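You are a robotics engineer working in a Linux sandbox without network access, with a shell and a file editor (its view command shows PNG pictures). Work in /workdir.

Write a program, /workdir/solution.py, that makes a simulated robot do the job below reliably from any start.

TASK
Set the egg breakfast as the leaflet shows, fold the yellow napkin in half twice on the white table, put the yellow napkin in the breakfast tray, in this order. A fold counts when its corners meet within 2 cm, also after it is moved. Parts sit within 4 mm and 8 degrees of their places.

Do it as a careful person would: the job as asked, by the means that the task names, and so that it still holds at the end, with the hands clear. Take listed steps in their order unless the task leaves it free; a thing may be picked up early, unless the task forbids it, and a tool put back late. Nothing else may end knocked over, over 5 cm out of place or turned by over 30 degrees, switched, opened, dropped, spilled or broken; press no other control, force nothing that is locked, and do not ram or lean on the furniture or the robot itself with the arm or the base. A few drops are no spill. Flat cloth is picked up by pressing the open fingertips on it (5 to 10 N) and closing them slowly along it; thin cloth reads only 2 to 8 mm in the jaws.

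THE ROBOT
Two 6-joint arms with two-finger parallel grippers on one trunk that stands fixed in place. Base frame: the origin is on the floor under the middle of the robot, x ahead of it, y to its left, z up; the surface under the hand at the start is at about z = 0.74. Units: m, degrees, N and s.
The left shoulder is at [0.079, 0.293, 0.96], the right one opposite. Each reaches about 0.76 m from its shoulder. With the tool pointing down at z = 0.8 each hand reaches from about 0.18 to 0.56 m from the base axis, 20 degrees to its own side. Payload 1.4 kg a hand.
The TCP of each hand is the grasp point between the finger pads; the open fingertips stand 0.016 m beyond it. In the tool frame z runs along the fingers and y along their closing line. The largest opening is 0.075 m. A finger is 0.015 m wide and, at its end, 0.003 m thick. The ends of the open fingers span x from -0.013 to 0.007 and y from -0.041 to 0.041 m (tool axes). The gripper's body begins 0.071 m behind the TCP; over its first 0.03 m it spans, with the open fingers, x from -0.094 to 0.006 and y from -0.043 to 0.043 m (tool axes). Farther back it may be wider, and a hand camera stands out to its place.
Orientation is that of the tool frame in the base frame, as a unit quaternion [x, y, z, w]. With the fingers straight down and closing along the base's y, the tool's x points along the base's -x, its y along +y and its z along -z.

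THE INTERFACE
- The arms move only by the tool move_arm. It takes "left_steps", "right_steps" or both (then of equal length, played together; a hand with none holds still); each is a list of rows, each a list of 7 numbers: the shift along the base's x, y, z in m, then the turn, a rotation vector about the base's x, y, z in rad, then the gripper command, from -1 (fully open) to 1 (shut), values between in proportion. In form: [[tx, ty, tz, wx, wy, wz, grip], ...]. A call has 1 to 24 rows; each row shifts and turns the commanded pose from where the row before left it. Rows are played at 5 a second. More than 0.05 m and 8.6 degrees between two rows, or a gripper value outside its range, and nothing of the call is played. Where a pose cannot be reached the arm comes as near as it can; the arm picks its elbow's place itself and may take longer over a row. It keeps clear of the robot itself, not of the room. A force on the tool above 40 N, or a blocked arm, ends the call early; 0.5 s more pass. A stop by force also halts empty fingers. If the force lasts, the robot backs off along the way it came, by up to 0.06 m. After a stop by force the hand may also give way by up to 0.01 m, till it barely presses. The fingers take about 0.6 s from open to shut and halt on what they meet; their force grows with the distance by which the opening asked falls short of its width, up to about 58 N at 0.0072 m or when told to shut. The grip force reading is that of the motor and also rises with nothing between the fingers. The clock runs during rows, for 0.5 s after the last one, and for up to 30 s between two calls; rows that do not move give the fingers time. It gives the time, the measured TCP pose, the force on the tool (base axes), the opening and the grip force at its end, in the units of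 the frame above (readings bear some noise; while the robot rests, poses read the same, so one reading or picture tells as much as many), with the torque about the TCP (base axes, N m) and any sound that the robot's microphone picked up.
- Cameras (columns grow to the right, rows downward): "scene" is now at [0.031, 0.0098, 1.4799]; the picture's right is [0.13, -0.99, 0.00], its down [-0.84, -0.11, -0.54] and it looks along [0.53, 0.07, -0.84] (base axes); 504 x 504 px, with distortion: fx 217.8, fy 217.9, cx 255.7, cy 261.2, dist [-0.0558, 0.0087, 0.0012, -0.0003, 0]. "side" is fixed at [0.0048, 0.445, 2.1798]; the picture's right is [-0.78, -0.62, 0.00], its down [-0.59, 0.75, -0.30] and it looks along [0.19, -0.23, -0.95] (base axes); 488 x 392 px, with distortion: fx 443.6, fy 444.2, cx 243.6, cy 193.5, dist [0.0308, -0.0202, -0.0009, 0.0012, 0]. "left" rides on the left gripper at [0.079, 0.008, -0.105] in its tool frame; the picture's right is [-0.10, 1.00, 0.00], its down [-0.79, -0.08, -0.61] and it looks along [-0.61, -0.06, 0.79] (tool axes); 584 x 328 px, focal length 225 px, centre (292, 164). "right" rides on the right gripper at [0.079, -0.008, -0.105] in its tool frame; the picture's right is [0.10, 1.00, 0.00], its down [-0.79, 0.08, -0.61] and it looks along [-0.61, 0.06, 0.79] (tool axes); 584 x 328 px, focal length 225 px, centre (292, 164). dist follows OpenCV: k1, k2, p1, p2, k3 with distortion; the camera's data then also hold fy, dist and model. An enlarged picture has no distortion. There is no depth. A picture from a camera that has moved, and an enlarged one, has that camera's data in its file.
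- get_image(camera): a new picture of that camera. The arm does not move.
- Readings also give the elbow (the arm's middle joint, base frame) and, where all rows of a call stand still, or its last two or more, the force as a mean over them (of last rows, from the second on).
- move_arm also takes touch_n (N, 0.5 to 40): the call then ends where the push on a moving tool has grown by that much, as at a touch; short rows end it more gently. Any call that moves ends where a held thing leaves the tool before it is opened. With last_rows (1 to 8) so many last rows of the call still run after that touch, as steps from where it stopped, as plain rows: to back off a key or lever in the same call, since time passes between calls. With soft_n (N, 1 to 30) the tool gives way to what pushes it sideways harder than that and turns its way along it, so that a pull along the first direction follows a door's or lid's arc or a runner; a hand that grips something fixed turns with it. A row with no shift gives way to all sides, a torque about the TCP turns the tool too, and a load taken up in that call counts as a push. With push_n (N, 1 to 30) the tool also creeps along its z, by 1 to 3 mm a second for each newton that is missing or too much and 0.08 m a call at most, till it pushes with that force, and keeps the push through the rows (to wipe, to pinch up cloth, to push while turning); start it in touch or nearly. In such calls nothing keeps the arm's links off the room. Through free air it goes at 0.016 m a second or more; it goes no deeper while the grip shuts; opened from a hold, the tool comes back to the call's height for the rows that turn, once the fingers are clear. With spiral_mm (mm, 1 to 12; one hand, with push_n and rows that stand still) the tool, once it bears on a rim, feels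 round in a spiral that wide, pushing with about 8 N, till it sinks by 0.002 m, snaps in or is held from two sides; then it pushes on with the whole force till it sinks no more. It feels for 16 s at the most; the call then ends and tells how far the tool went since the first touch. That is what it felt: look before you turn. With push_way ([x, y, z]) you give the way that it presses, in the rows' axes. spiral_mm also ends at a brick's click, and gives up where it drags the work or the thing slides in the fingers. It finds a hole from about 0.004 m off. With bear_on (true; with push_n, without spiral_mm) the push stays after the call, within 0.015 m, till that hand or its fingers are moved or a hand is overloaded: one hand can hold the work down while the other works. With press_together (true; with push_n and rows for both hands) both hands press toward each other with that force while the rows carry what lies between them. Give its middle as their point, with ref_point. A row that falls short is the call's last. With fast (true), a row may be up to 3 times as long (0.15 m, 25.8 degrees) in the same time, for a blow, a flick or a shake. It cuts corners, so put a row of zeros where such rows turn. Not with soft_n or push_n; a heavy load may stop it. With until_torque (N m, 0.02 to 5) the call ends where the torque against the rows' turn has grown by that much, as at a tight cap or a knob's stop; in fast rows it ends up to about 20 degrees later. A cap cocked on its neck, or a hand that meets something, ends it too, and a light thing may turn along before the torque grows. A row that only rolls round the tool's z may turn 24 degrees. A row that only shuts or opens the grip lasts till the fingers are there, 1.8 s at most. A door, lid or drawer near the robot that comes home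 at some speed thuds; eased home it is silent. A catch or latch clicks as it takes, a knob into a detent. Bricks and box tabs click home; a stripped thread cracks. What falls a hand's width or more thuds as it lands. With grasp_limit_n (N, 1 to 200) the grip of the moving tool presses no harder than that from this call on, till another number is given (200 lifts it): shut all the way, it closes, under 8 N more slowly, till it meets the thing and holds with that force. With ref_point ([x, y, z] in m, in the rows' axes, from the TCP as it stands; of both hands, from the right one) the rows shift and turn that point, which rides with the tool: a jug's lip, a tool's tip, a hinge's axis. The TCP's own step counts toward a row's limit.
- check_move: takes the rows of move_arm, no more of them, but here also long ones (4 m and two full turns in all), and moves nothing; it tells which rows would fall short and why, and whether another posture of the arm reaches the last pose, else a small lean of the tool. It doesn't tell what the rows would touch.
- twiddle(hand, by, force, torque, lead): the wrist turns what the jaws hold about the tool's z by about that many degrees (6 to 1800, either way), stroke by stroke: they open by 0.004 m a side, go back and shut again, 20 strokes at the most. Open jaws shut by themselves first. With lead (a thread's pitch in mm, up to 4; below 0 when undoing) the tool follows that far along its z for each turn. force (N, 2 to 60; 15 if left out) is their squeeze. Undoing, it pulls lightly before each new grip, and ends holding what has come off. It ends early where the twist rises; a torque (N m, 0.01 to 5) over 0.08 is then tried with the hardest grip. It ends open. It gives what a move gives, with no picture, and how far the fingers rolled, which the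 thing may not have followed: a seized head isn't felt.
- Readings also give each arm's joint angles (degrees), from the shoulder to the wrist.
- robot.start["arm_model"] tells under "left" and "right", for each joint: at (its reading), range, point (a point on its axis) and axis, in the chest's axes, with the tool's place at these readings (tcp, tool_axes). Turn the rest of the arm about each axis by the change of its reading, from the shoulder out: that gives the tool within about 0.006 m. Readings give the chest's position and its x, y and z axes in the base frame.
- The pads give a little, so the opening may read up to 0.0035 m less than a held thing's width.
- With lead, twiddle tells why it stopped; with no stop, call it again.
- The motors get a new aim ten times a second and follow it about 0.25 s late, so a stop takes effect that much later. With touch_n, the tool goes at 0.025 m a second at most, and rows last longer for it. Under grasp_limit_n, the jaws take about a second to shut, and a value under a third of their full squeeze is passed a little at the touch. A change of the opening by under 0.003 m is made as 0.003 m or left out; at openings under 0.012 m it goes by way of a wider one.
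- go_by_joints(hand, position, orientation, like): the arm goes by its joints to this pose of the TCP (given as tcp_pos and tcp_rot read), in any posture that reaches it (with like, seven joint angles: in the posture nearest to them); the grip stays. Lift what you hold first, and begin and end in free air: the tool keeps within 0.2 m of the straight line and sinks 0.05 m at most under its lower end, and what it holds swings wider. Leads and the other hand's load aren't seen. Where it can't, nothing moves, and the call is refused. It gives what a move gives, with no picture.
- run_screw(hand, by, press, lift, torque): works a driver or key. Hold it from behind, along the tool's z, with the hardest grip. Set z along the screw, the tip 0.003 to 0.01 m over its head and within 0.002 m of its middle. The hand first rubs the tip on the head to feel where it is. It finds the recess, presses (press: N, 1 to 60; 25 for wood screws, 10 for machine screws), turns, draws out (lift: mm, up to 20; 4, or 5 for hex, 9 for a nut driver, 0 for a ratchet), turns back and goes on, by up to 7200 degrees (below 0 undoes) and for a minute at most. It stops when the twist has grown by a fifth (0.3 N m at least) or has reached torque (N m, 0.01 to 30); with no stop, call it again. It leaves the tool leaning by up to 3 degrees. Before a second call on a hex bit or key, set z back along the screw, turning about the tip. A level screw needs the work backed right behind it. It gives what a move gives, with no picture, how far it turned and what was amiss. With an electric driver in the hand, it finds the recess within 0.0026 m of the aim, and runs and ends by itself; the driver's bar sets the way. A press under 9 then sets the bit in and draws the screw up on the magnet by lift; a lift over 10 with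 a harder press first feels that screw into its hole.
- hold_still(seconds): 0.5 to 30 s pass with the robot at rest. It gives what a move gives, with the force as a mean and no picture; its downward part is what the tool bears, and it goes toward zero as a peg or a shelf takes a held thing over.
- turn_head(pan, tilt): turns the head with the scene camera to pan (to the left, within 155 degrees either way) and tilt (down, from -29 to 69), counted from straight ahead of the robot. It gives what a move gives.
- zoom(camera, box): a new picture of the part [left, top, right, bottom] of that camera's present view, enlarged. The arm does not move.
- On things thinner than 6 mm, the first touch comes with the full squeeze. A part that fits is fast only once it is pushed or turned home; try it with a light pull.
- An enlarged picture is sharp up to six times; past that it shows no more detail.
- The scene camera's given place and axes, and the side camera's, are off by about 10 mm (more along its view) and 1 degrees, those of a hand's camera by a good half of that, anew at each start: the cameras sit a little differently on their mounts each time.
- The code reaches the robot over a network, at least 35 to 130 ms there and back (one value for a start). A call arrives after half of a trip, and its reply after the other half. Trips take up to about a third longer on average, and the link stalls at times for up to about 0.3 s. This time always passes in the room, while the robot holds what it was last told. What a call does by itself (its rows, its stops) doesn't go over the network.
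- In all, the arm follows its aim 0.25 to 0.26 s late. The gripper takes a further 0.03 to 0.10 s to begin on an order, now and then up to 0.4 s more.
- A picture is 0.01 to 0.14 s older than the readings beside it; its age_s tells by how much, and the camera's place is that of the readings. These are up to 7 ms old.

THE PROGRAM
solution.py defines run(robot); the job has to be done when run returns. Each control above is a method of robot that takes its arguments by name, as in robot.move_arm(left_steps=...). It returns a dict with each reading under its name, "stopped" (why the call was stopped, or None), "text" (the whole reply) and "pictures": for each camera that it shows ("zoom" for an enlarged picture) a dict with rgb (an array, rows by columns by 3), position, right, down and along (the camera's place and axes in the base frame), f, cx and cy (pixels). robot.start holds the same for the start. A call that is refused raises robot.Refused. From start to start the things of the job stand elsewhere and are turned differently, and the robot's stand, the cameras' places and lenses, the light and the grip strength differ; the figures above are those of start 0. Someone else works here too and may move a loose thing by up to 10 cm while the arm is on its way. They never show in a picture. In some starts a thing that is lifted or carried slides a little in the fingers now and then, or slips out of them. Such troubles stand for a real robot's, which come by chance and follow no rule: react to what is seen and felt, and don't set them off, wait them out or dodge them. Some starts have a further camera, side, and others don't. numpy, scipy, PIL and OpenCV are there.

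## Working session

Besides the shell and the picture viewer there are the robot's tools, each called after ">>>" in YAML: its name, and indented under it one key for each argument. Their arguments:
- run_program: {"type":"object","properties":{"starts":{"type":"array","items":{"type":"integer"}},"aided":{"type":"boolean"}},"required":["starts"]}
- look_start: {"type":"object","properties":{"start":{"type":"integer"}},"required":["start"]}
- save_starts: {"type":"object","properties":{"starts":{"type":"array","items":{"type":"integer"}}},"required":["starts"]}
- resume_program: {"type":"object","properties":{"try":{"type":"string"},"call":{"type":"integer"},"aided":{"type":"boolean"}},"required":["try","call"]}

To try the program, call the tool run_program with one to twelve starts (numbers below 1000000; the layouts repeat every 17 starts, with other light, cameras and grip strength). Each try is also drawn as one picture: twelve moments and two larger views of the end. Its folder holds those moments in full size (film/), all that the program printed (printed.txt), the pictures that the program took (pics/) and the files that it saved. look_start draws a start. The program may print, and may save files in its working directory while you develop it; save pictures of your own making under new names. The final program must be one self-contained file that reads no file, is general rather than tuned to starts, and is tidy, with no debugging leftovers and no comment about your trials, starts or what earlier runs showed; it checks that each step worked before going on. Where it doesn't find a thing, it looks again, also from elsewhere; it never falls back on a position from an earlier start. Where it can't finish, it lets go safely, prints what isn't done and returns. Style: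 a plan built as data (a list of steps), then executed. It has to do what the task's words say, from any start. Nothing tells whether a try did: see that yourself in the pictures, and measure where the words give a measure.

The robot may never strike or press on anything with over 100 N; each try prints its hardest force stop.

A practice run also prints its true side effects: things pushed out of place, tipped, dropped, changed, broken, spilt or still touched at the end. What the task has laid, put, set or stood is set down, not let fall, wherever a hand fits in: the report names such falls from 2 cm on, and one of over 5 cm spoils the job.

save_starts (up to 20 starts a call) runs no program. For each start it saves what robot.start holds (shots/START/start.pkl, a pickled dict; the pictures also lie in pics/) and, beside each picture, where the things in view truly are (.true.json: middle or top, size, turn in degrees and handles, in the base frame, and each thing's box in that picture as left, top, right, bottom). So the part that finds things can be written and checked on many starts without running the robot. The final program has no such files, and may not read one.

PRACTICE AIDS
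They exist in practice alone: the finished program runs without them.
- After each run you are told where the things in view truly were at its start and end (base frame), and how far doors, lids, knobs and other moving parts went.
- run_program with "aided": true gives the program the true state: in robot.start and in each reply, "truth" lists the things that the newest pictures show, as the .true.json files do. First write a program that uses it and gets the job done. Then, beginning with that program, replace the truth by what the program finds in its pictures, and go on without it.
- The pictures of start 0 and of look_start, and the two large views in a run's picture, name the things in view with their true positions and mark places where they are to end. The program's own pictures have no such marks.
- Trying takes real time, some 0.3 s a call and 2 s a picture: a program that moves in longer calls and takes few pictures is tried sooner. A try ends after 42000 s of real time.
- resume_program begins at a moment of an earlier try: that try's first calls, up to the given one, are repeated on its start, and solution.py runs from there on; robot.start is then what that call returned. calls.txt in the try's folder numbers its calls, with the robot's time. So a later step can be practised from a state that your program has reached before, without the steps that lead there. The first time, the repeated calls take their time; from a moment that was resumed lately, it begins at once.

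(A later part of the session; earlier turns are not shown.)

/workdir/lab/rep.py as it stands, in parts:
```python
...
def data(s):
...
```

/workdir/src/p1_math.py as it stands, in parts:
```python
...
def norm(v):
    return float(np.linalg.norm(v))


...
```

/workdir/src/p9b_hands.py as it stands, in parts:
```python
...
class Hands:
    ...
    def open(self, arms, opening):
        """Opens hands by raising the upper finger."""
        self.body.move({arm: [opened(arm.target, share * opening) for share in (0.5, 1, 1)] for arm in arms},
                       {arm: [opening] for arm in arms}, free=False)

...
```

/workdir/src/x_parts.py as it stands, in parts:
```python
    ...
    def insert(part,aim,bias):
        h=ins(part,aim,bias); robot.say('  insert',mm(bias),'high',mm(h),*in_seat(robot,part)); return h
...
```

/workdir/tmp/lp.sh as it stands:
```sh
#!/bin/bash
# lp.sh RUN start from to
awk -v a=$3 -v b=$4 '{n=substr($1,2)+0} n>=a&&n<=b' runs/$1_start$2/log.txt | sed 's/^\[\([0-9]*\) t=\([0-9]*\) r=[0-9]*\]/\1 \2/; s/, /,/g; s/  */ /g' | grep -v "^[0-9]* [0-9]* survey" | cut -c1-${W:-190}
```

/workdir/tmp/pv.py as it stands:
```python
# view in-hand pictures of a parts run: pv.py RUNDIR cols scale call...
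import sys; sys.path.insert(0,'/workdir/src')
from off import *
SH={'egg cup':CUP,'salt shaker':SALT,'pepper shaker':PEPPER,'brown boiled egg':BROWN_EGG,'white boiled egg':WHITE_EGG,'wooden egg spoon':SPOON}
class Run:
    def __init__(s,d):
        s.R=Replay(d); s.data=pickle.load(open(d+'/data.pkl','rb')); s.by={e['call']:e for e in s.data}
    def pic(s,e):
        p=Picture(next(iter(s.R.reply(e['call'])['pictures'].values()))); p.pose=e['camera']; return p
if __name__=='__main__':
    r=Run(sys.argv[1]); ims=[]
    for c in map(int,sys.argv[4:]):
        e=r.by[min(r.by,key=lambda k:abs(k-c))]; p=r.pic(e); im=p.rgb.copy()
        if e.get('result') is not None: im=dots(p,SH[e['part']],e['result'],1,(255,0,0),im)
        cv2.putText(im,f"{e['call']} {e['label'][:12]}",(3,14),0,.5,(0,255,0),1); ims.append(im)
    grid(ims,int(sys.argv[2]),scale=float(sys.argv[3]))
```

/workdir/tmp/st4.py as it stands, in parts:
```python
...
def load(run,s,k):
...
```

```bash
cd /workdir; W=170 tmp/lp.sh 036 263 105 330 | cut -c1-170 | head -50; ls runs/036_start263/film; ls runs/036_start263
```

```text
105 207 inspect [0.34,0.22,0.32,0.23] err[4.6,6.5,-12.3] tilt 86/164 
105 207 TROUBLE the salt shaker is not where it was seen ([307.6,-161.3,-1.3],164,128)
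105 207 == salt shaker
112 236 inspect [0.34,0.26,0.35,0.34] err[-115.2,103.6,-12.8] tilt 100/164 
112 236 TROUBLE the salt shaker is not where it was seen ([307.6,-161.3,-1.3],164,128)
112 236 == salt shaker
119 262 inspect [0.34,0.32,0.22,0.34] err[-4.5,67.3,-15.0] tilt 83/164 
119 262 TROUBLE the salt shaker is not where it was seen ([307.6,-161.3,-1.3],164,128)
119 262 == salt shaker
126 284 inspect [0.31,0.5,0.31,0.35] err[51.2,-131.3,-14.4] tilt 1/164 
130 292 follow [0.14,0.19] err[51.2,-131.3,-14.4] tilt 1/164 tool[17.3,1.9,62.0]
130 292 TROUBLE the salt shaker is not where it should be ([307.6,-161.3,-1.3],164,128)
130 292 == salt shaker
137 316 inspect [0.33,0.2,0.31,0.26] err[4.7,6.5,-12.3] tilt 86/164 
137 316 TROUBLE the salt shaker is not where it was seen ([307.6,-161.3,-1.3],164,128)
137 316 == salt shaker
144 338 inspect [0.32,0.48,0.32,0.32] err[50.1,-131.1,-18.3] tilt 1/164 
149 349 follow [0.24,0.29] err[50.1,-131.1,-18.3] tilt 1/164 tool[21.1,-1.1,61.1]
149 349 TROUBLE the salt shaker is not where it should be ([307.6,-161.3,-1.3],164,128)
149 349 == salt shaker
156 378 inspect [0.32,0.25,0.34,0.27] err[-115.1,103.5,-12.8] tilt 100/164 
156 378 TROUBLE the salt shaker is not where it was seen ([307.6,-161.3,-1.3],164,128)
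156 378 FAILED the salt shaker is not in its place
156 378 == pepper shaker
160 385 inspect [0.72,0.72,0.25,0.27] err[1.3,0.5,-1.3] tilt 1/0 
162 388 follow [0.75,0.75] err[2.0,0.3,-0.8] tilt 1/0 tool[-0.4,-2.6,18.9]
164 389 follow [0.69,0.69] err[2.3,0.0,-0.9] tilt 1/0 tool[-0.9,-1.7,8.6]
165 391 picked gap 30.9 tilt 36 q [0,41,99,0,1,1] place q [20,64,53,28,15,-20] 
168 396 sight [0.74,0.74] T0.69 err[-0.9,0.9,-0.9] tilt 8/6 off[-0.1,1.6,20.0] 8d held[0.6,0.3,8.3] true[2.9,-2.4,20.7]
171 398 sight [0.77,0.76] T0.66 err[-0.5,0.4,-0.8] tilt 8/6 off[-1.7,3.0,11.1] 8d held[0.7,0.2,8.0] true[0.8,-0.5,11.7]
174 400 sight [0.76,0.76] T0.68 err[-0.3,0.7,-0.9] tilt 8/6 off[-2.3,5.5,15.0] 8d held[0.6,0.2,8.2] true[-0.4,1.4,15.7]
175 404 insert 0.0 high -2.6 [-0.2,-0.6,1.7] 2 58
179 409 judge pepper 0.2 [1.1,-0.6,-0.3,0.0,-0.5,5.9] [0.8,-0.5,0.7] 0 59
179 409 check [0.63,0.58] T0.66 err[0.3,-0.0,-1.0] tilt 0/0 
179 409 RESULT pepper shaker True [0.8,-0.5,0.7] 0 59 tray [0.487,-0.031]
179 409 == brown boiled egg
183 419 inspect [0.93,0.33,0.93,0.94,0.93,0.78] err[2.7,-3.4,3.8] tilt 84/76 
187 425 follow [0.74,0.72] err[3.2,-4.4,-3.4] tilt 80/76 tool[-13.3,-15.2,70.7]
189 428 follow [0.8] err[3.3,-4.9,-3.6] tilt 80/76 tool[-5.2,-5.1,21.7]
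191 430 follow [0.81] err[3.1,-4.8,-3.2] tilt 80/76 tool[-0.7,0.4,9.4]
192 432 picked gap 41.9 tilt 31 q [-25,68,59,61,29,52] place q [31,62,62,2,4,1] 
196 440 sight [0.54,0.73] T0.56 err[-2.0,2.5,-1.3] tilt 1/17 off[1.1,1.8,22.9] 1d held[-7.5,0.1,7.1] true[3.5,-0.1,24.2]
196 440 TROUBLE the brown boiled egg lies badly in the fingers ([3.5,-0.1,24.2],17,-96)
201 454 == brown boiled egg
208 476 inspect [0.53,0.28,0.95,0.93,0.51,0.56] err[1.5,-2.2,5.4] tilt 95/91 
212 482 follow [0.76,0.78] err[1.4,-1.0,-1.8] tilt 93/91 tool[-11.9,-14.0,70.4]
214 486 follow [0.8] err[1.9,-1.5,-2.4] tilt 93/91 tool[-0.0,-0.1,21.5]
216 487 follow [0.78] err[1.7,-0.9,-1.2] tilt 94/91 tool[1.7,2.1,8.4]
218 488 follow [0.77,0.77] err[1.6,-0.8,-1.2] tilt 94/91 tool[2.7,-5.1,12.3]
220 490 follow [0.82] err[2.0,-0.7,-1.4] tilt 95/91 tool[-3.0,3.0,9.7]
00_0s.png
01_39s.png
02_68s.png
03_91s.png
04_113s.png
05_141s.png
06_173s.png
07_260s.png
08_356s.png
09_444s.png
10_527s.png
11_640s.png
calls.txt
data.pkl
film
film.png
log.pkl
log.txt
pics
printed.txt
solution.py
```

```bash
cd /workdir; python3 - <<'P'
import sys; sys.path.insert(0,'tmp'); sys.path.insert(0,'src')
from pv import *
r=Run('runs/036_start263')
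print([(e['call'],e['label'][:8]) for e in r.data if 73<e['call']<112])
P
python3 tmp/pv.py runs/036_start263 3 0.7 92 100 101 105 130 149; cat src/p4*.py
```

```text
[(77, 'survey'), (78, 'survey'), (79, 'survey'), (80, 'survey'), (81, 'survey'), (83, 'survey'), (86, 'inspect '), (88, 'follow s'), (90, 'follow s'), (92, 'follow s'), (101, 'survey'), (102, 'survey'), (105, 'inspect '), (108, 'survey'), (109, 'survey')]

# ---------------------------------------------------------------- the robot

OPEN = 75 * MM
TIP = 16 * MM * Z


class Arm:
    """One arm's kinematics and readings, and the aim that its soft joints need to reach a pose."""
    UPPER, FORE, WRIST, HAND = 0.264, np.array([0.245, 0, 0.06]), 0.074, np.array([0.044, 0, 0.1664])
    FLANGE = np.array([[0, 0, 1.0], [0, 1, 0], [-1, 0, 0]])
    LOW, HIGH = np.radians([[-140, -85, 24, -86, -86, -115], [140, 114, 165, 86, 86, 115]])
    FRICTION = np.radians([0.3, 0.85, 0.6, 0.5, 0.35, 0.4])
    STIFFNESS = np.array([80, 80, 80, 10, 10, 10])
    SHELL = MM * np.array([[-44, 0, -125, 38], [86, -8, -114, 17], [60, -8, -110, 8], [35, -8, -105, 8]] +
                          [[x, y, -91, 20] for x in (-12, -44, -76) for y in (-36, 0, 36)])
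    FINGER = MM * np.array([[5, 1.5, 14, 2], [-3, 1.5, 14, 2], [4, 3, 3, 3.5], [-12, 3, 4, 3.5], [2, 4, -10, 5],
                            [-12, 4, -10, 5], [-26, 4, -10, 5], [-1, 8, -26, 8], [-22, 8, -26, 8], [-42, 7, -27, 7],
                            [-5, 12, -48, 12], [-32, 12, -48, 12], [-62, 11, -49, 11], [-80, 11, -62, 11]])
    BACKLASH = np.radians([0.18, 0, 0, 0.05, 0.07, 0.1])

    def __init__(self, side, start):
        self.side, self.sign = side, 1 if side == 'left' else -1
        self.base = np.array(start['chest position']) + [0.06, 0.3 * self.sign, 0]
        self.errors = np.zeros(15)
        self.read(start)
        self.aim, self.goal, self.way, self.opening = self.forward(self.q), self.q, np.zeros(6), OPEN
        self.load = None
        self.lag = np.c_[np.zeros(6), self.FRICTION]
        self.doubt = np.array([np.diag([f, f / 4]) ** 2 for f in self.FRICTION])
        self.mount = inv(self.aim) @ Picture.placed(start['pictures'][side])

    def read(self, reply):
        turn = Rotation.from_quat(reply[self.side + '_tcp_rot']).as_matrix()
        self.q = self.inverse(pose(reply[self.side + '_tcp_pos'], turn))
        self.gap = reply[self.side + '_finger_gap']
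        self.force = np.array(reply[self.side + '_wrist_force'])

    def links(self, q):
        """The places of the elbow, of the wrist's two joints and of its motor, and the tool's pose."""
        plane = rot(q[0] * Z)
        elbow = self.base + plane @ (0.02 * X + self.UPPER * rot(q[1] * Y) @ Z)
        knuckle = elbow + plane @ rot((q[1] + q[2] - np.pi / 2) * Y) @ self.FORE
        hand = plane @ rot((q[1] + q[2] + q[3] - np.pi / 2) * Y)
        wrist = knuckle + self.WRIST * hand[:, 0]
        R = hand @ rot(q[4] * Z) @ rot(q[5] * X) @ self.FLANGE
        return elbow, knuckle, wrist, wrist + 0.065 * hand[:, 2], pose(wrist + R @ self.HAND, R)

    def forward(self, q):
        return self.links(q)[-1]

    def spheres(self, T, opening):
        """Centres and radii of spheres that make up the arm with its tool at T, the fingers last."""
        elbow, knuckle, wrist, motor, _ = self.links(self.inverse(T))
        shares = np.linspace(0, 1, 7)[:, None]
        crook = elbow + 0.3 * rot(0.5 * unit(np.cross(knuckle - elbow, elbow - self.base))) @ (knuckle - elbow)
        links = np.vstack([self.base + shares * (elbow - self.base), crook + shares * (knuckle - crook), wrist, motor])
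        radii = np.array([60, 45, 40, 40, 40, 48, 55, 52, 46, 40, 40, 40, 42, 44, 42, 44]) * MM
        hand = np.vstack([self.SHELL * [1, -self.sign, 1, 1]] +
                         [(self.FINGER + [0, opening / 2, 0, 0]) * [1, side, 1, 1] for side in (-1, 1)])
        return np.vstack([links, apply(T, hand[:, :3])]), np.r_[radii, hand[:, 3]]

    def guard(self, T):
        """How far the arm stays from the room that the robot keeps free round its deck, mast and shoulder."""
        centres, radii = self.spheres(self.forward(self.joints(T)), OPEN)
        radii[[13, 17]] += 10 * MM
        radii[-2 * len(self.FINGER):] += 12 * MM
        centres, radii = centres[9:], radii[9:]
        deck = outside(centres, [-1, -0.427, 0.788], [0.16, 0.427, 0.848])
        mast = np.hypot(centres[:, 0] + 0.038, centres[:, 1]) - 0.02
        shoulder = np.linalg.norm(np.maximum(centres - self.base, [-1, -1, 0]), axis=1) - 0.056
        return float((np.min([deck, mast, shoulder], axis=0) - radii).min())

    def inverse(self, T):
        """The joint angles for a pose; beyond the arm's reach the elbow is under its limit."""
        wrist = apply(T, -self.HAND) - self.base
        swing = heading(wrist)
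        M = rot(-swing * Z) @ T[:3, :3] @ self.FLANGE.T
        pitch = np.arctan2(-M[2, 0], M[0, 0])
        out = np.hypot(wrist[0], wrist[1]) - 0.02 - self.WRIST * np.cos(pitch)
        up = wrist[2] + self.WRIST * np.sin(pitch)
        fore = norm(self.FORE)
        cosine = (out ** 2 + up ** 2 - self.UPPER ** 2 - fore ** 2) / (2 * self.UPPER * fore)
        bend = np.arccos(max(cosine, -1)) if cosine < 1 else -np.sqrt(2 * cosine - 2)
        shoulder = np.arctan2(out, up) - np.arctan2(fore * np.sin(bend), self.UPPER + fore * np.cos(bend))
        elbow = bend + np.arctan2(self.FORE[2], self.FORE[0])
        return np.array([swing, shoulder, elbow, wrap(pitch + np.pi / 2 - shoulder - elbow),
                         np.arcsin(np.clip(M[1, 0], -1, 1)), np.arctan2(-M[1, 2], M[1, 1])])

    def slip(self, q, errors):
        """How far the links stand from the motors' angles: by a fixed offset and by their weight."""
        upper, fore, hand = np.sin(q[1]), np.sin(q[1] + q[2] - 0.24), np.sin(q[1] + q[2] + q[3])
        return errors[:6] + np.r_[0, errors[6:9] * [upper + 0.6 * fore, fore + 0.4 * hand, hand], 0, 0]

    def true(self, q, errors):
        """Where the tool truly is at these motor angles, given the errors of the joints and the base."""
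        return nudge(errors[9:], self.base) @ self.forward(q + self.slip(q, errors) - self.way * self.BACKLASH)

    @property
    def pose(self):
        return self.true(self.q, self.errors)

    @property
    def target(self):
        """The true pose that the tool was last sent to."""
        return self.true(self.goal, self.errors)

    def joints(self, T):
        """The motor angles that bring the tool truly to a pose."""
        q = self.inverse(inv(nudge(self.errors[9:], self.base)) @ T)
        return q - self.slip(q - self.errors[:6], self.errors) + self.way * self.BACKLASH

    def margin(self, T):
        """How far the joints stay from their limits at a pose; below zero it is out of reach."""
        q = self.joints(T)
        return float(np.minimum(q - self.LOW, self.HIGH - q).min())

    def slack(self, T):
        """How much farther out than a pose the arm could reach."""
        q = self.joints(T)
        fore, offset = norm(self.FORE), np.arctan2(self.FORE[2], self.FORE[0])
        most, now = (np.sqrt(self.UPPER ** 2 + fore ** 2 + 2 * self.UPPER * fore * np.cos(elbow - offset))
                     for elbow in (self.LOW[2], q[2]))
        return most - now

    def line(self, T, speed=0.12, start=None):
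        """Poses, one for each row, that ease along the straight line to T."""
        start = self.target if start is None else start
        step = motion(T @ inv(start), start[:3, 3])
        return [blend(start, T, s) for s in eased(max(norm(step[:3]), 0.25 * norm(step[3:])), speed)]

    def sweep(self, T, speed=0.18, rise=0.0, start=None):
        """Poses that ease to T by an even turn of all joints, with the shoulder raised on the way."""
        start = self.target if start is None else start
        a, b = self.inverse(start), self.inverse(T)
        length = max(norm(T[:3, 3] - start[:3, 3]), np.abs((b - a) * [0.45, 0.4, 0.35, 0.25, 0.25, 0.25]).max())
        return [self.forward(a + s * (b - a) - rise * (1 - (2 * s - 1) ** 4) * np.eye(6)[1])
                for s in eased(length + 0.6 * rise, speed)]

    def aim_at(self, T, push):
        """The pose to command: each joint is aimed past its goal by as much as it trails."""
        step = self.joints(T) - self.goal
        self.way = np.where(np.abs(step) > 0.04 * DEG, np.sign(step), self.way)
        self.goal = np.where(np.abs(step) > 0.04 * DEG, self.joints(T), self.goal)
        return self.forward(self.goal + self.lag[:, 0] + self.way * self.lag[:, 1] + self.give(self.goal, push))

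    def give(self, q, push):
        """How far the joints give way when the fingertips exert a push."""
        if not push.any():
            return np.zeros(6)
        tips = np.array([apply(self.forward(q + step), TIP) for step in 1e-5 * np.eye(7, 6)])
        return (tips[:6] - tips[6]) / 1e-5 @ push / self.STIFFNESS

    def learn(self, before):
        """Updates the joints' lags after a free move from the angles `before`."""
        trailing = self.inverse(self.aim) - self.q
        travel = norm(self.q - before)
        for j, way in enumerate(self.way):
            self.doubt[j] += np.diag([0.3, 0.15]) ** 2 * self.FRICTION[j] ** 2 * (0.05 + min(travel, 1))
            h = np.array([1, way])
            noise = 0.06 * DEG if way else self.FRICTION[j]
            gain = self.doubt[j] @ h / (h @ self.doubt[j] @ h + noise ** 2)
            self.lag[j] += gain * (trailing[j] - h @ self.lag[j])
            self.doubt[j] -= np.outer(gain, h @ self.doubt[j])
        self.lag[:, 1] = np.clip(self.lag[:, 1], 0.3 * self.FRICTION, 2.5 * self.FRICTION)

    def lose_track(self):
        """Guesses the command after the robot has changed it by itself."""
        self.goal = self.q
        self.aim = self.forward(self.q + self.way * self.lag[:, 1])
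        self.lag[:, 0] = 0
        self.doubt[:, 0, 0] += (2 * self.FRICTION) ** 2


def eased(length, speed):
    """The shares of a way that are done after each row, with a soft start and end."""
    n = max(1, int(np.ceil(5 * length / speed + min(2.0, length / (3 * MM)) - 1)))
    rates = np.minimum(np.minimum(np.arange(n) + 1, n - np.arange(n)), 2.5)
    return np.cumsum(rates) / rates.sum()


def grip_command(opening):
    return float(np.clip(1 - 2 * opening / OPEN, -1, 1))


class Body:
    """Both arms and the cameras."""

    def __init__(self, robot):
        self.robot = robot
        self.left, self.right = self.arms = [Arm(side, robot.start) for side in ('left', 'right')]
        self.lenses = dict(robot.start['pictures'])

    def call(self, control, **arguments):
        reply = getattr(self.robot, control)(**arguments)
        for arm in self.arms:
            arm.read(reply)
        return reply

    def play(self, aims, openings=None, **options):
        """Commands the aims, a list of poses for each arm, row by row.  Returns the last reply."""
        rows = {arm: [] for arm in aims}
        for k in range(max(map(len, aims.values()))):
            steps = {}
            for arm, path in aims.items():
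                aim = path[min(k, len(path) - 1)]
                steps[arm], arm.aim = motion(aim @ inv(arm.aim), arm.aim[:3, 3]), aim
                if openings and arm in openings:
                    arm.opening = openings[arm][min(k, len(openings[arm]) - 1)]
            parts = 1 + int(max(max(norm(s[:3]) / 0.049, norm(s[3:]) / (8.4 * DEG)) for s in steps.values()))
            for arm, step in steps.items():
                rows[arm] += [[*(step / parts).tolist(), grip_command(arm.opening)]] * parts
        count = len(next(iter(rows.values())))
        size = int(np.ceil(count / np.ceil(count / 24)))
        for k in range(0, count, size):
            reply = self.call('move_arm', **{arm.side + '_steps': r[k:k + size] for arm, r in rows.items()}, **options)
            short = "robot's body" in reply['text']
            if reply['stopped'] or short:
                break
        if reply['stopped'] or short:
            for arm in aims:
                arm.lose_track()
        if short:
            raise Trouble('an arm came too near the robot itself')
        return reply

    def move(self, paths, openings=None, rest=0, free=True, pushes=(0 * Z,), **options):
        """Takes the tools along true poses, with a push for each row if given.

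        Only a move through free air teaches the joints' lags.
        """
        before = {arm: arm.q for arm in paths}
        for arm, path in paths.items():
            if arm.margin(path[-1]) < -1.5 * DEG:
                raise Trouble(f'the {arm.side} arm cannot reach there')
        aims = {arm: [arm.aim_at(T, pushes[min(k, len(pushes) - 1)]) for k, T in enumerate(path + path[-1:] * rest)]
                for arm, path in paths.items()}
        reply = self.play(aims, openings, **options)
        if reply['stopped'] and free:
            raise Trouble('a move was stopped: ' + str(reply['stopped']))
        for arm in paths:
            if free:
                arm.learn(before[arm])
        return reply

    def settle(self, targets, within=0.6 * MM, tries=4):
        """Corrects the tools until they rest at their targets."""
        for _ in range(tries):
            off = {arm: T for arm, T in targets.items() if norm(arm.pose[:3, 3] - T[:3, 3]) > within}
            if not off:
                break
            for arm in off:
                arm.goal = arm.q
            self.move({arm: [T] for arm, T in off.items()}, rest=1)

    def adjust(self, arm, T, speed=0.05, **options):
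        """Takes a tool from where it has come to rest to a pose nearby."""
        arm.goal = arm.q
        return self.move({arm: arm.line(T, speed)}, rest=1, **options)

    def grip(self, arm, opening, rows=1, **options):
        """Changes the opening evenly over so many rows."""
        openings = np.linspace(min(arm.opening, OPEN), opening, rows + 1)[1:]
        return self.play({arm: [arm.aim] * rows}, {arm: openings}, **options)

    def picture(self, camera, box=None):
        """The camera's whole picture, or an enlarged part of it."""
        if box is None:
            return Picture(self.robot.get_image(camera=camera)['pictures'][camera])
        return Picture(self.robot.zoom(camera=camera, box=[int(round(v)) for v in box])['pictures']['zoom'])

    def turn_head(self, pan, tilt):
        self.call('turn_head', pan=pan, tilt=tilt)
        self.lenses['scene'] = self.robot.get_image(camera='scene')['pictures']['scene']
```

View /workdir/tmp/m.png

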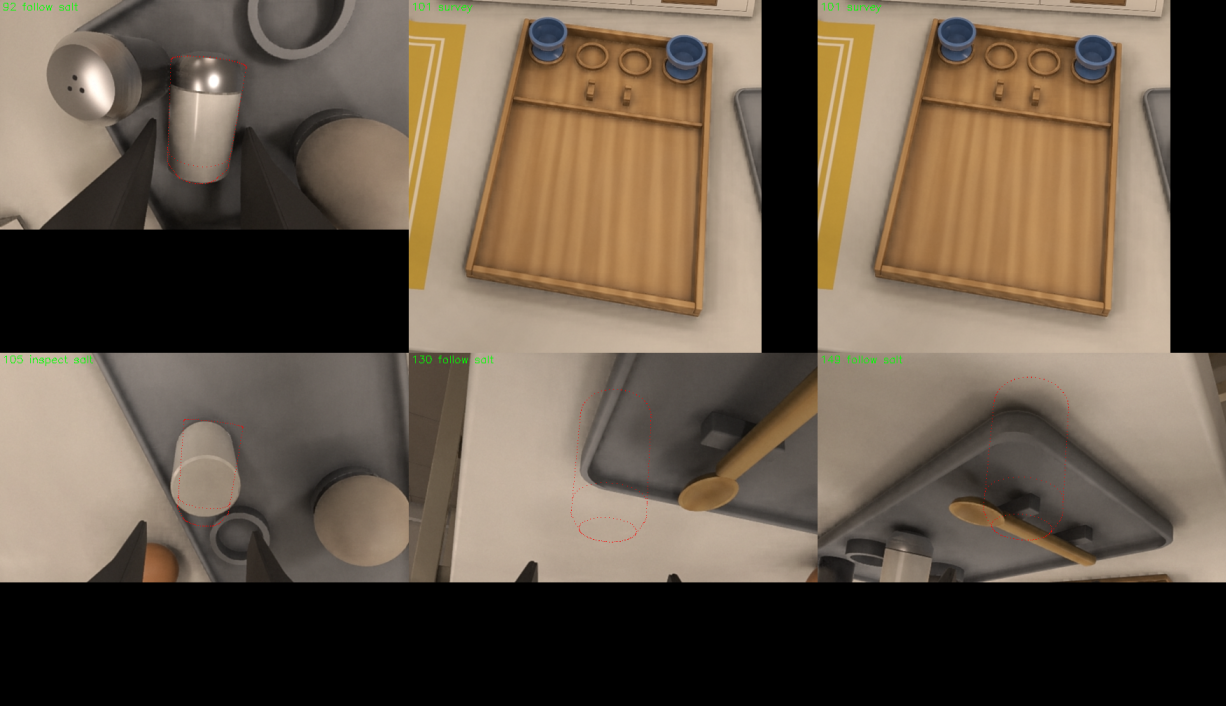

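```bash
cd /workdir; cat src/p2*.py | sed -n 1,267p | grep -vE '^\s*$' | cut -c1-150 | head -150; python3 - <<'P'
import sys,glob,pickle,os; sys.path.insert(0,'tmp'); sys.path.insert(0,'src')
import numpy as np
for d in sorted(glob.glob('runs/0[23]*_start*')):
    if not os.path.exists(d+'/data.pkl'): continue
    try: D=pickle.load(open(d+'/data.pkl','rb'))
    except Exception as e: continue
    if not isinstance(D,list): continue
    for e in D:
        if isinstance(e,dict) and str(e.get('label','')).startswith('inspect') and ('shaker' in e['label'] or 'cup' in e['label']) and e.get('part'):
            t=e['truth'][e['part']]
            t=min(t,key=lambda t:np.linalg.norm(np.array(t['centre'])-(e['result'][:3,3] if e.get('result') is not None else 0)))
            if t['tilt']>20: print(d,e['call'],e['part'],t['tilt'],t['yaw'])
P
```

```text
# ---------------------------------------------------------------- pictures and outline fitting
class Picture:
    """An undistorted picture.  Its channels are log brightness, log red/blue and log red/green."""
    def __init__(self, data):
        self.rgb = data['rgb']
        self.size = np.array(self.rgb.shape[1::-1])
        self.pose = self.placed(data)
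        self.f, self.centre = data['f'], np.array([data['cx'], data['cy']]) - 0.5
        log = np.log(cv2.GaussianBlur(self.rgb.astype(np.float32), (0, 0), 0.7) + 12)
        self.channels = np.dstack([log.mean(2), log[..., 0] - log[..., 2], log[..., 0] - log[..., 1]])
        self.blocked, self.blurred = np.zeros(self.rgb.shape[:2], np.uint8), {}
    @staticmethod
    def placed(data):
        """The camera's pose as the robot gives it."""
        axes = np.array([data['right'], data['down'], data['along']]).T
        return pose(data['position'], Rotation.from_matrix(axes).as_matrix())
    def copy(self):
        other = copy.copy(self)
        other.blocked = self.blocked.copy()
        return other
    @property
    def eye(self):
        return self.pose[:3, 3]
    def depth(self, points):
        return (points - self.eye) @ self.pose[:3, 2]
    def project(self, points):
        C = (points - self.eye) @ self.pose[:3, :3]
        return C[..., :2] / np.maximum(C[..., 2:], 1e-3) * self.f + self.centre
    def onto(self, pixels, z):
        """Where the pixels' rays meet the level plane at height z."""
        flat = (np.asarray(pixels, float) - self.centre) / self.f
        rays = flat @ self.pose[:3, :2].T + self.pose[:3, 2]
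        return self.eye + rays * ((z - self.eye[2]) / rays[..., 2:])
    def scale(self, point):
        """Pixels to the metre at a point."""
        return self.f / max(float(self.depth(point)), 0.08)
    def slopes(self, blur):
        """The steps of the channels to the right and downwards, at a scale of so many pixels."""
        blur = 0.8 * 1.4 ** round(np.log(max(blur / 0.8, 1)) / np.log(1.4))
        if blur not in self.blurred:
            smooth = cv2.GaussianBlur(self.channels, (0, 0), np.sqrt(blur ** 2 - 0.49))
            self.blurred[blur] = [np.gradient(smooth, axis=axis) * np.float32(blur / 0.8) for axis in (1, 0)]
        return self.blurred[blur]
    def white(self):
        """The channels of the white table, which is most of what is bright at its height."""
        pixels = self.project(lattice(np.arange(0.3, 0.66, 0.01)[:, None] * X + TABLE * Z,
                                      np.arange(-0.7, 0.3, 0.01)[:, None] * Y))
        values = sample(self.channels, pixels[None, self.shows(pixels)])[0]
        values = values[values[:, 1] <= np.percentile(values[:, 1], 20) + 0.3]
        return np.median(values[values[:, 0] >= np.median(values[:, 0])], axis=0)
    def shows(self, pixels, border=3):
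        inside = ((pixels > border) & (pixels < self.size - 1 - border)).all(-1)
        at = np.clip(pixels, 0, self.size - 1).astype(int)
        return inside & (self.blocked[at[..., 1], at[..., 0]] == 0)
    def block(self, points, grow=2):
        """Rules out the part of the picture that a convex body covers."""
        points = points[self.depth(points) > 0.01]
        if len(points) > 2:
            hull = cv2.convexHull(np.clip(self.project(points), -3e4, 3e4).astype(np.int32))
            cv2.fillConvexPoly(self.blocked, hull, 1)
            cv2.polylines(self.blocked, [hull], True, 1, 2 * int(grow) + 1)
def sample(image, pixels):
    pixels = pixels.astype(np.float32)
    return cv2.remap(image, pixels[..., 0], pixels[..., 1], cv2.INTER_LINEAR, borderMode=cv2.BORDER_REPLICATE)
# Edges run so that the body is on their left as the camera sees it.  An edge detector gets the steps
# of the channels across an edge, from the body outwards, and tells how much each looks like its edge.
def any_edge(step):
    return (step[..., 0] / 0.035) ** 2 + (step[..., 1] / 0.03) ** 2
def lit_edge(step):
    return (np.minimum(step[..., 0], -0.3 * step[..., 0]) / 0.03) ** 2
def dark_edge(step):
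    return (np.maximum(step[..., 0], 0) / 0.08) ** 2
def gated(step, colour_change):
    """Edges count as far as the colour changes across them in the expected way."""
    return np.clip(5 * uniform_filter1d(colour_change, 5, axis=-1), 0, 1) ** 2 * any_edge(step)
def wood_edge(step):
    return gated(step, (0.17 * step[..., 1] - step[..., 2]) / 0.11)
def blue_edge(step):
    return gated(step, step[..., 1] / 0.3)
def golden_edge(step):
    return gated(step, -np.minimum(step[..., 0], step[..., 1]) / 0.3)
# A tint is a pixel's channels less those of the white table.
def redness(tint):
    return tint[..., 2] - 0.17 * tint[..., 1]
def is_blue(tint):
    return tint[..., 1] < -0.2
def is_brown(tint):
    return (tint[..., 1] > 0.35) & (redness(tint) > 0.14)
def is_golden(tint):
    return (tint[..., 1] > 0.25) & (np.abs(redness(tint) - 0.07) < 0.06)
def is_yellow(tint):
    return tint[..., 1] - tint[..., 2] - 2 * np.maximum(redness(tint), 0) > 0.38
def is_wood(tint):
    return (tint[..., 1] > 0.3) & ~is_yellow(tint)
def is_dark(tint):
    return (np.abs(tint[..., 1] - 0.15) < 0.45) & (tint[..., 0] < -0.9)
def is_pale(tint):
    return (np.abs(tint[..., 1] - 0.08) < 0.18) & (tint[..., 0] > -0.7)
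def is_ivory(tint):
    return (np.abs(tint[..., 1] - 0.1) < 0.12) & (tint[..., 0] > -0.65)
class Edges:
    """Model edges laid over one picture, with the edge strength found along each one's normal."""
    def __init__(self, picture, T, edges, detector, reach):
        points = apply(T, edges[:, :3])
        pixels = picture.project(points)
        seen = picture.shows(pixels) & (picture.depth(points) > 0.02)
        self.picture, self.points, self.pixels = picture, points[seen], pixels[seen]
        self.count = int(seen.sum())
        if self.count:
            step = 10 * (picture.project(self.points + 0.1 * edges[seen, 3:] @ T[:3, :3].T) - self.pixels)
            along, self.share = unit(step), np.minimum(np.linalg.norm(step, axis=1) / 5, 1)
            self.normal = np.c_[-along[:, 1], along[:, 0]]
            stops = np.arange(-reach - 0.5, reach + 1)
            across = self.pixels[:, None] + stops[:, None] * self.normal[:, None]
            values = sum(sample(picture.channels, across + k * along[:, None]) for k in (-1.5, 0, 1.5)) / 3
            self.offsets = stops[1:] - 0.5
            self.strength = detector(np.diff(values, axis=1)) * picture.shows(across[:, 1:], 1)
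    def pull(self, x, pivot, width):
        """Normal equations that draw the edges, moved by x, to the picture's edges nearby."""
        picture, points = self.picture, apply(nudge(x, pivot), self.points)
        pixels = picture.project(points)
        offset = ((pixels - self.pixels) * self.normal).sum(1)
        weights = self.strength * np.exp(-0.5 * ((self.offsets - offset[:, None]) / width) ** 2)
        total = weights.sum(1)
        miss = weights @ self.offsets / (total + 1e-12) - offset
        trust = self.share * total / (total + 1) / (1 + (2 * miss / width) ** 2)
        inward = -((pixels - picture.centre) * self.normal).sum(1)
        gradient = np.c_[picture.f * self.normal, inward] @ picture.pose[:3, :3].T / picture.depth(points)[:, None]
        J = np.c_[gradient, np.cross(points - pivot - x[:3], gradient)]
        return J.T @ (J * trust[:, None]), J.T @ (trust * miss), trust.sum()
class Fit:
    """A shape's pose, refined from T by its edges in some pictures.
    The covariance is that of a motion about the pivot.  The search starts from the motion x, `within` so many
    metres of the model's edges.  support is the share of the visible model edges that the pictures bear out.
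    """
    def __init__(self, shape, pictures, T, covariance, within, pivot=None, x=np.zeros(6)):
        self.pivot = T[:3, 3] if pivot is None else pivot
        prior = np.linalg.inv(covariance)
        self.information, self.support, self.count = np.zeros((6, 6)), 0.0, 0
        scales = [p.scale(T[:3, 3]) for p in pictures]
        width = within / 2
        while True:
            widths = [max(width * scale, 1.2) for scale in scales]
            now = nudge(x, self.pivot) @ T
            sets = [(Edges(p, now, edges, detector, int(2.5 * w + 2)), w) for p, w in zip(pictures, widths)
                    for edges, detector in shape.edges(apply(inv(now), p.eye), p.f)]
            sets = [(edges, w) for edges, w in sets if edges.count]
            if not sets:
                break
            start, pivot_now = x.copy(), self.pivot + x[:3]
runs/024_start51 227 salt shaker 72 -70.0
runs/024_start51 231 salt shaker 72 -70.0
runs/024_start51 266 salt shaker 80 -57.0
runs/024_start51 270 salt shaker 80 -57.0
runs/025_start72 54 egg cup 84 -4.0
runs/027_start108 57 egg cup 84 -23.0
runs/027_start108 75 egg cup 84 -53.0
runs/027_start108 161 pepper shaker 90 -8.0
runs/036_start259 62 egg cup 84 -44.0
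runs/036_start259 83 egg cup 84 -40.0
runs/036_start263 86 salt shaker 90 -20.0
runs/036_start263 105 salt shaker 164 34.0
runs/036_start263 112 salt shaker 164 34.0
runs/036_start263 119 salt shaker 164 34.0
runs/036_start263 126 salt shaker 164 34.0
runs/036_start263 137 salt shaker 164 34.0
runs/036_start263 144 salt shaker 164 34.0
runs/036_start263 156 salt shaker 164 34.0
```

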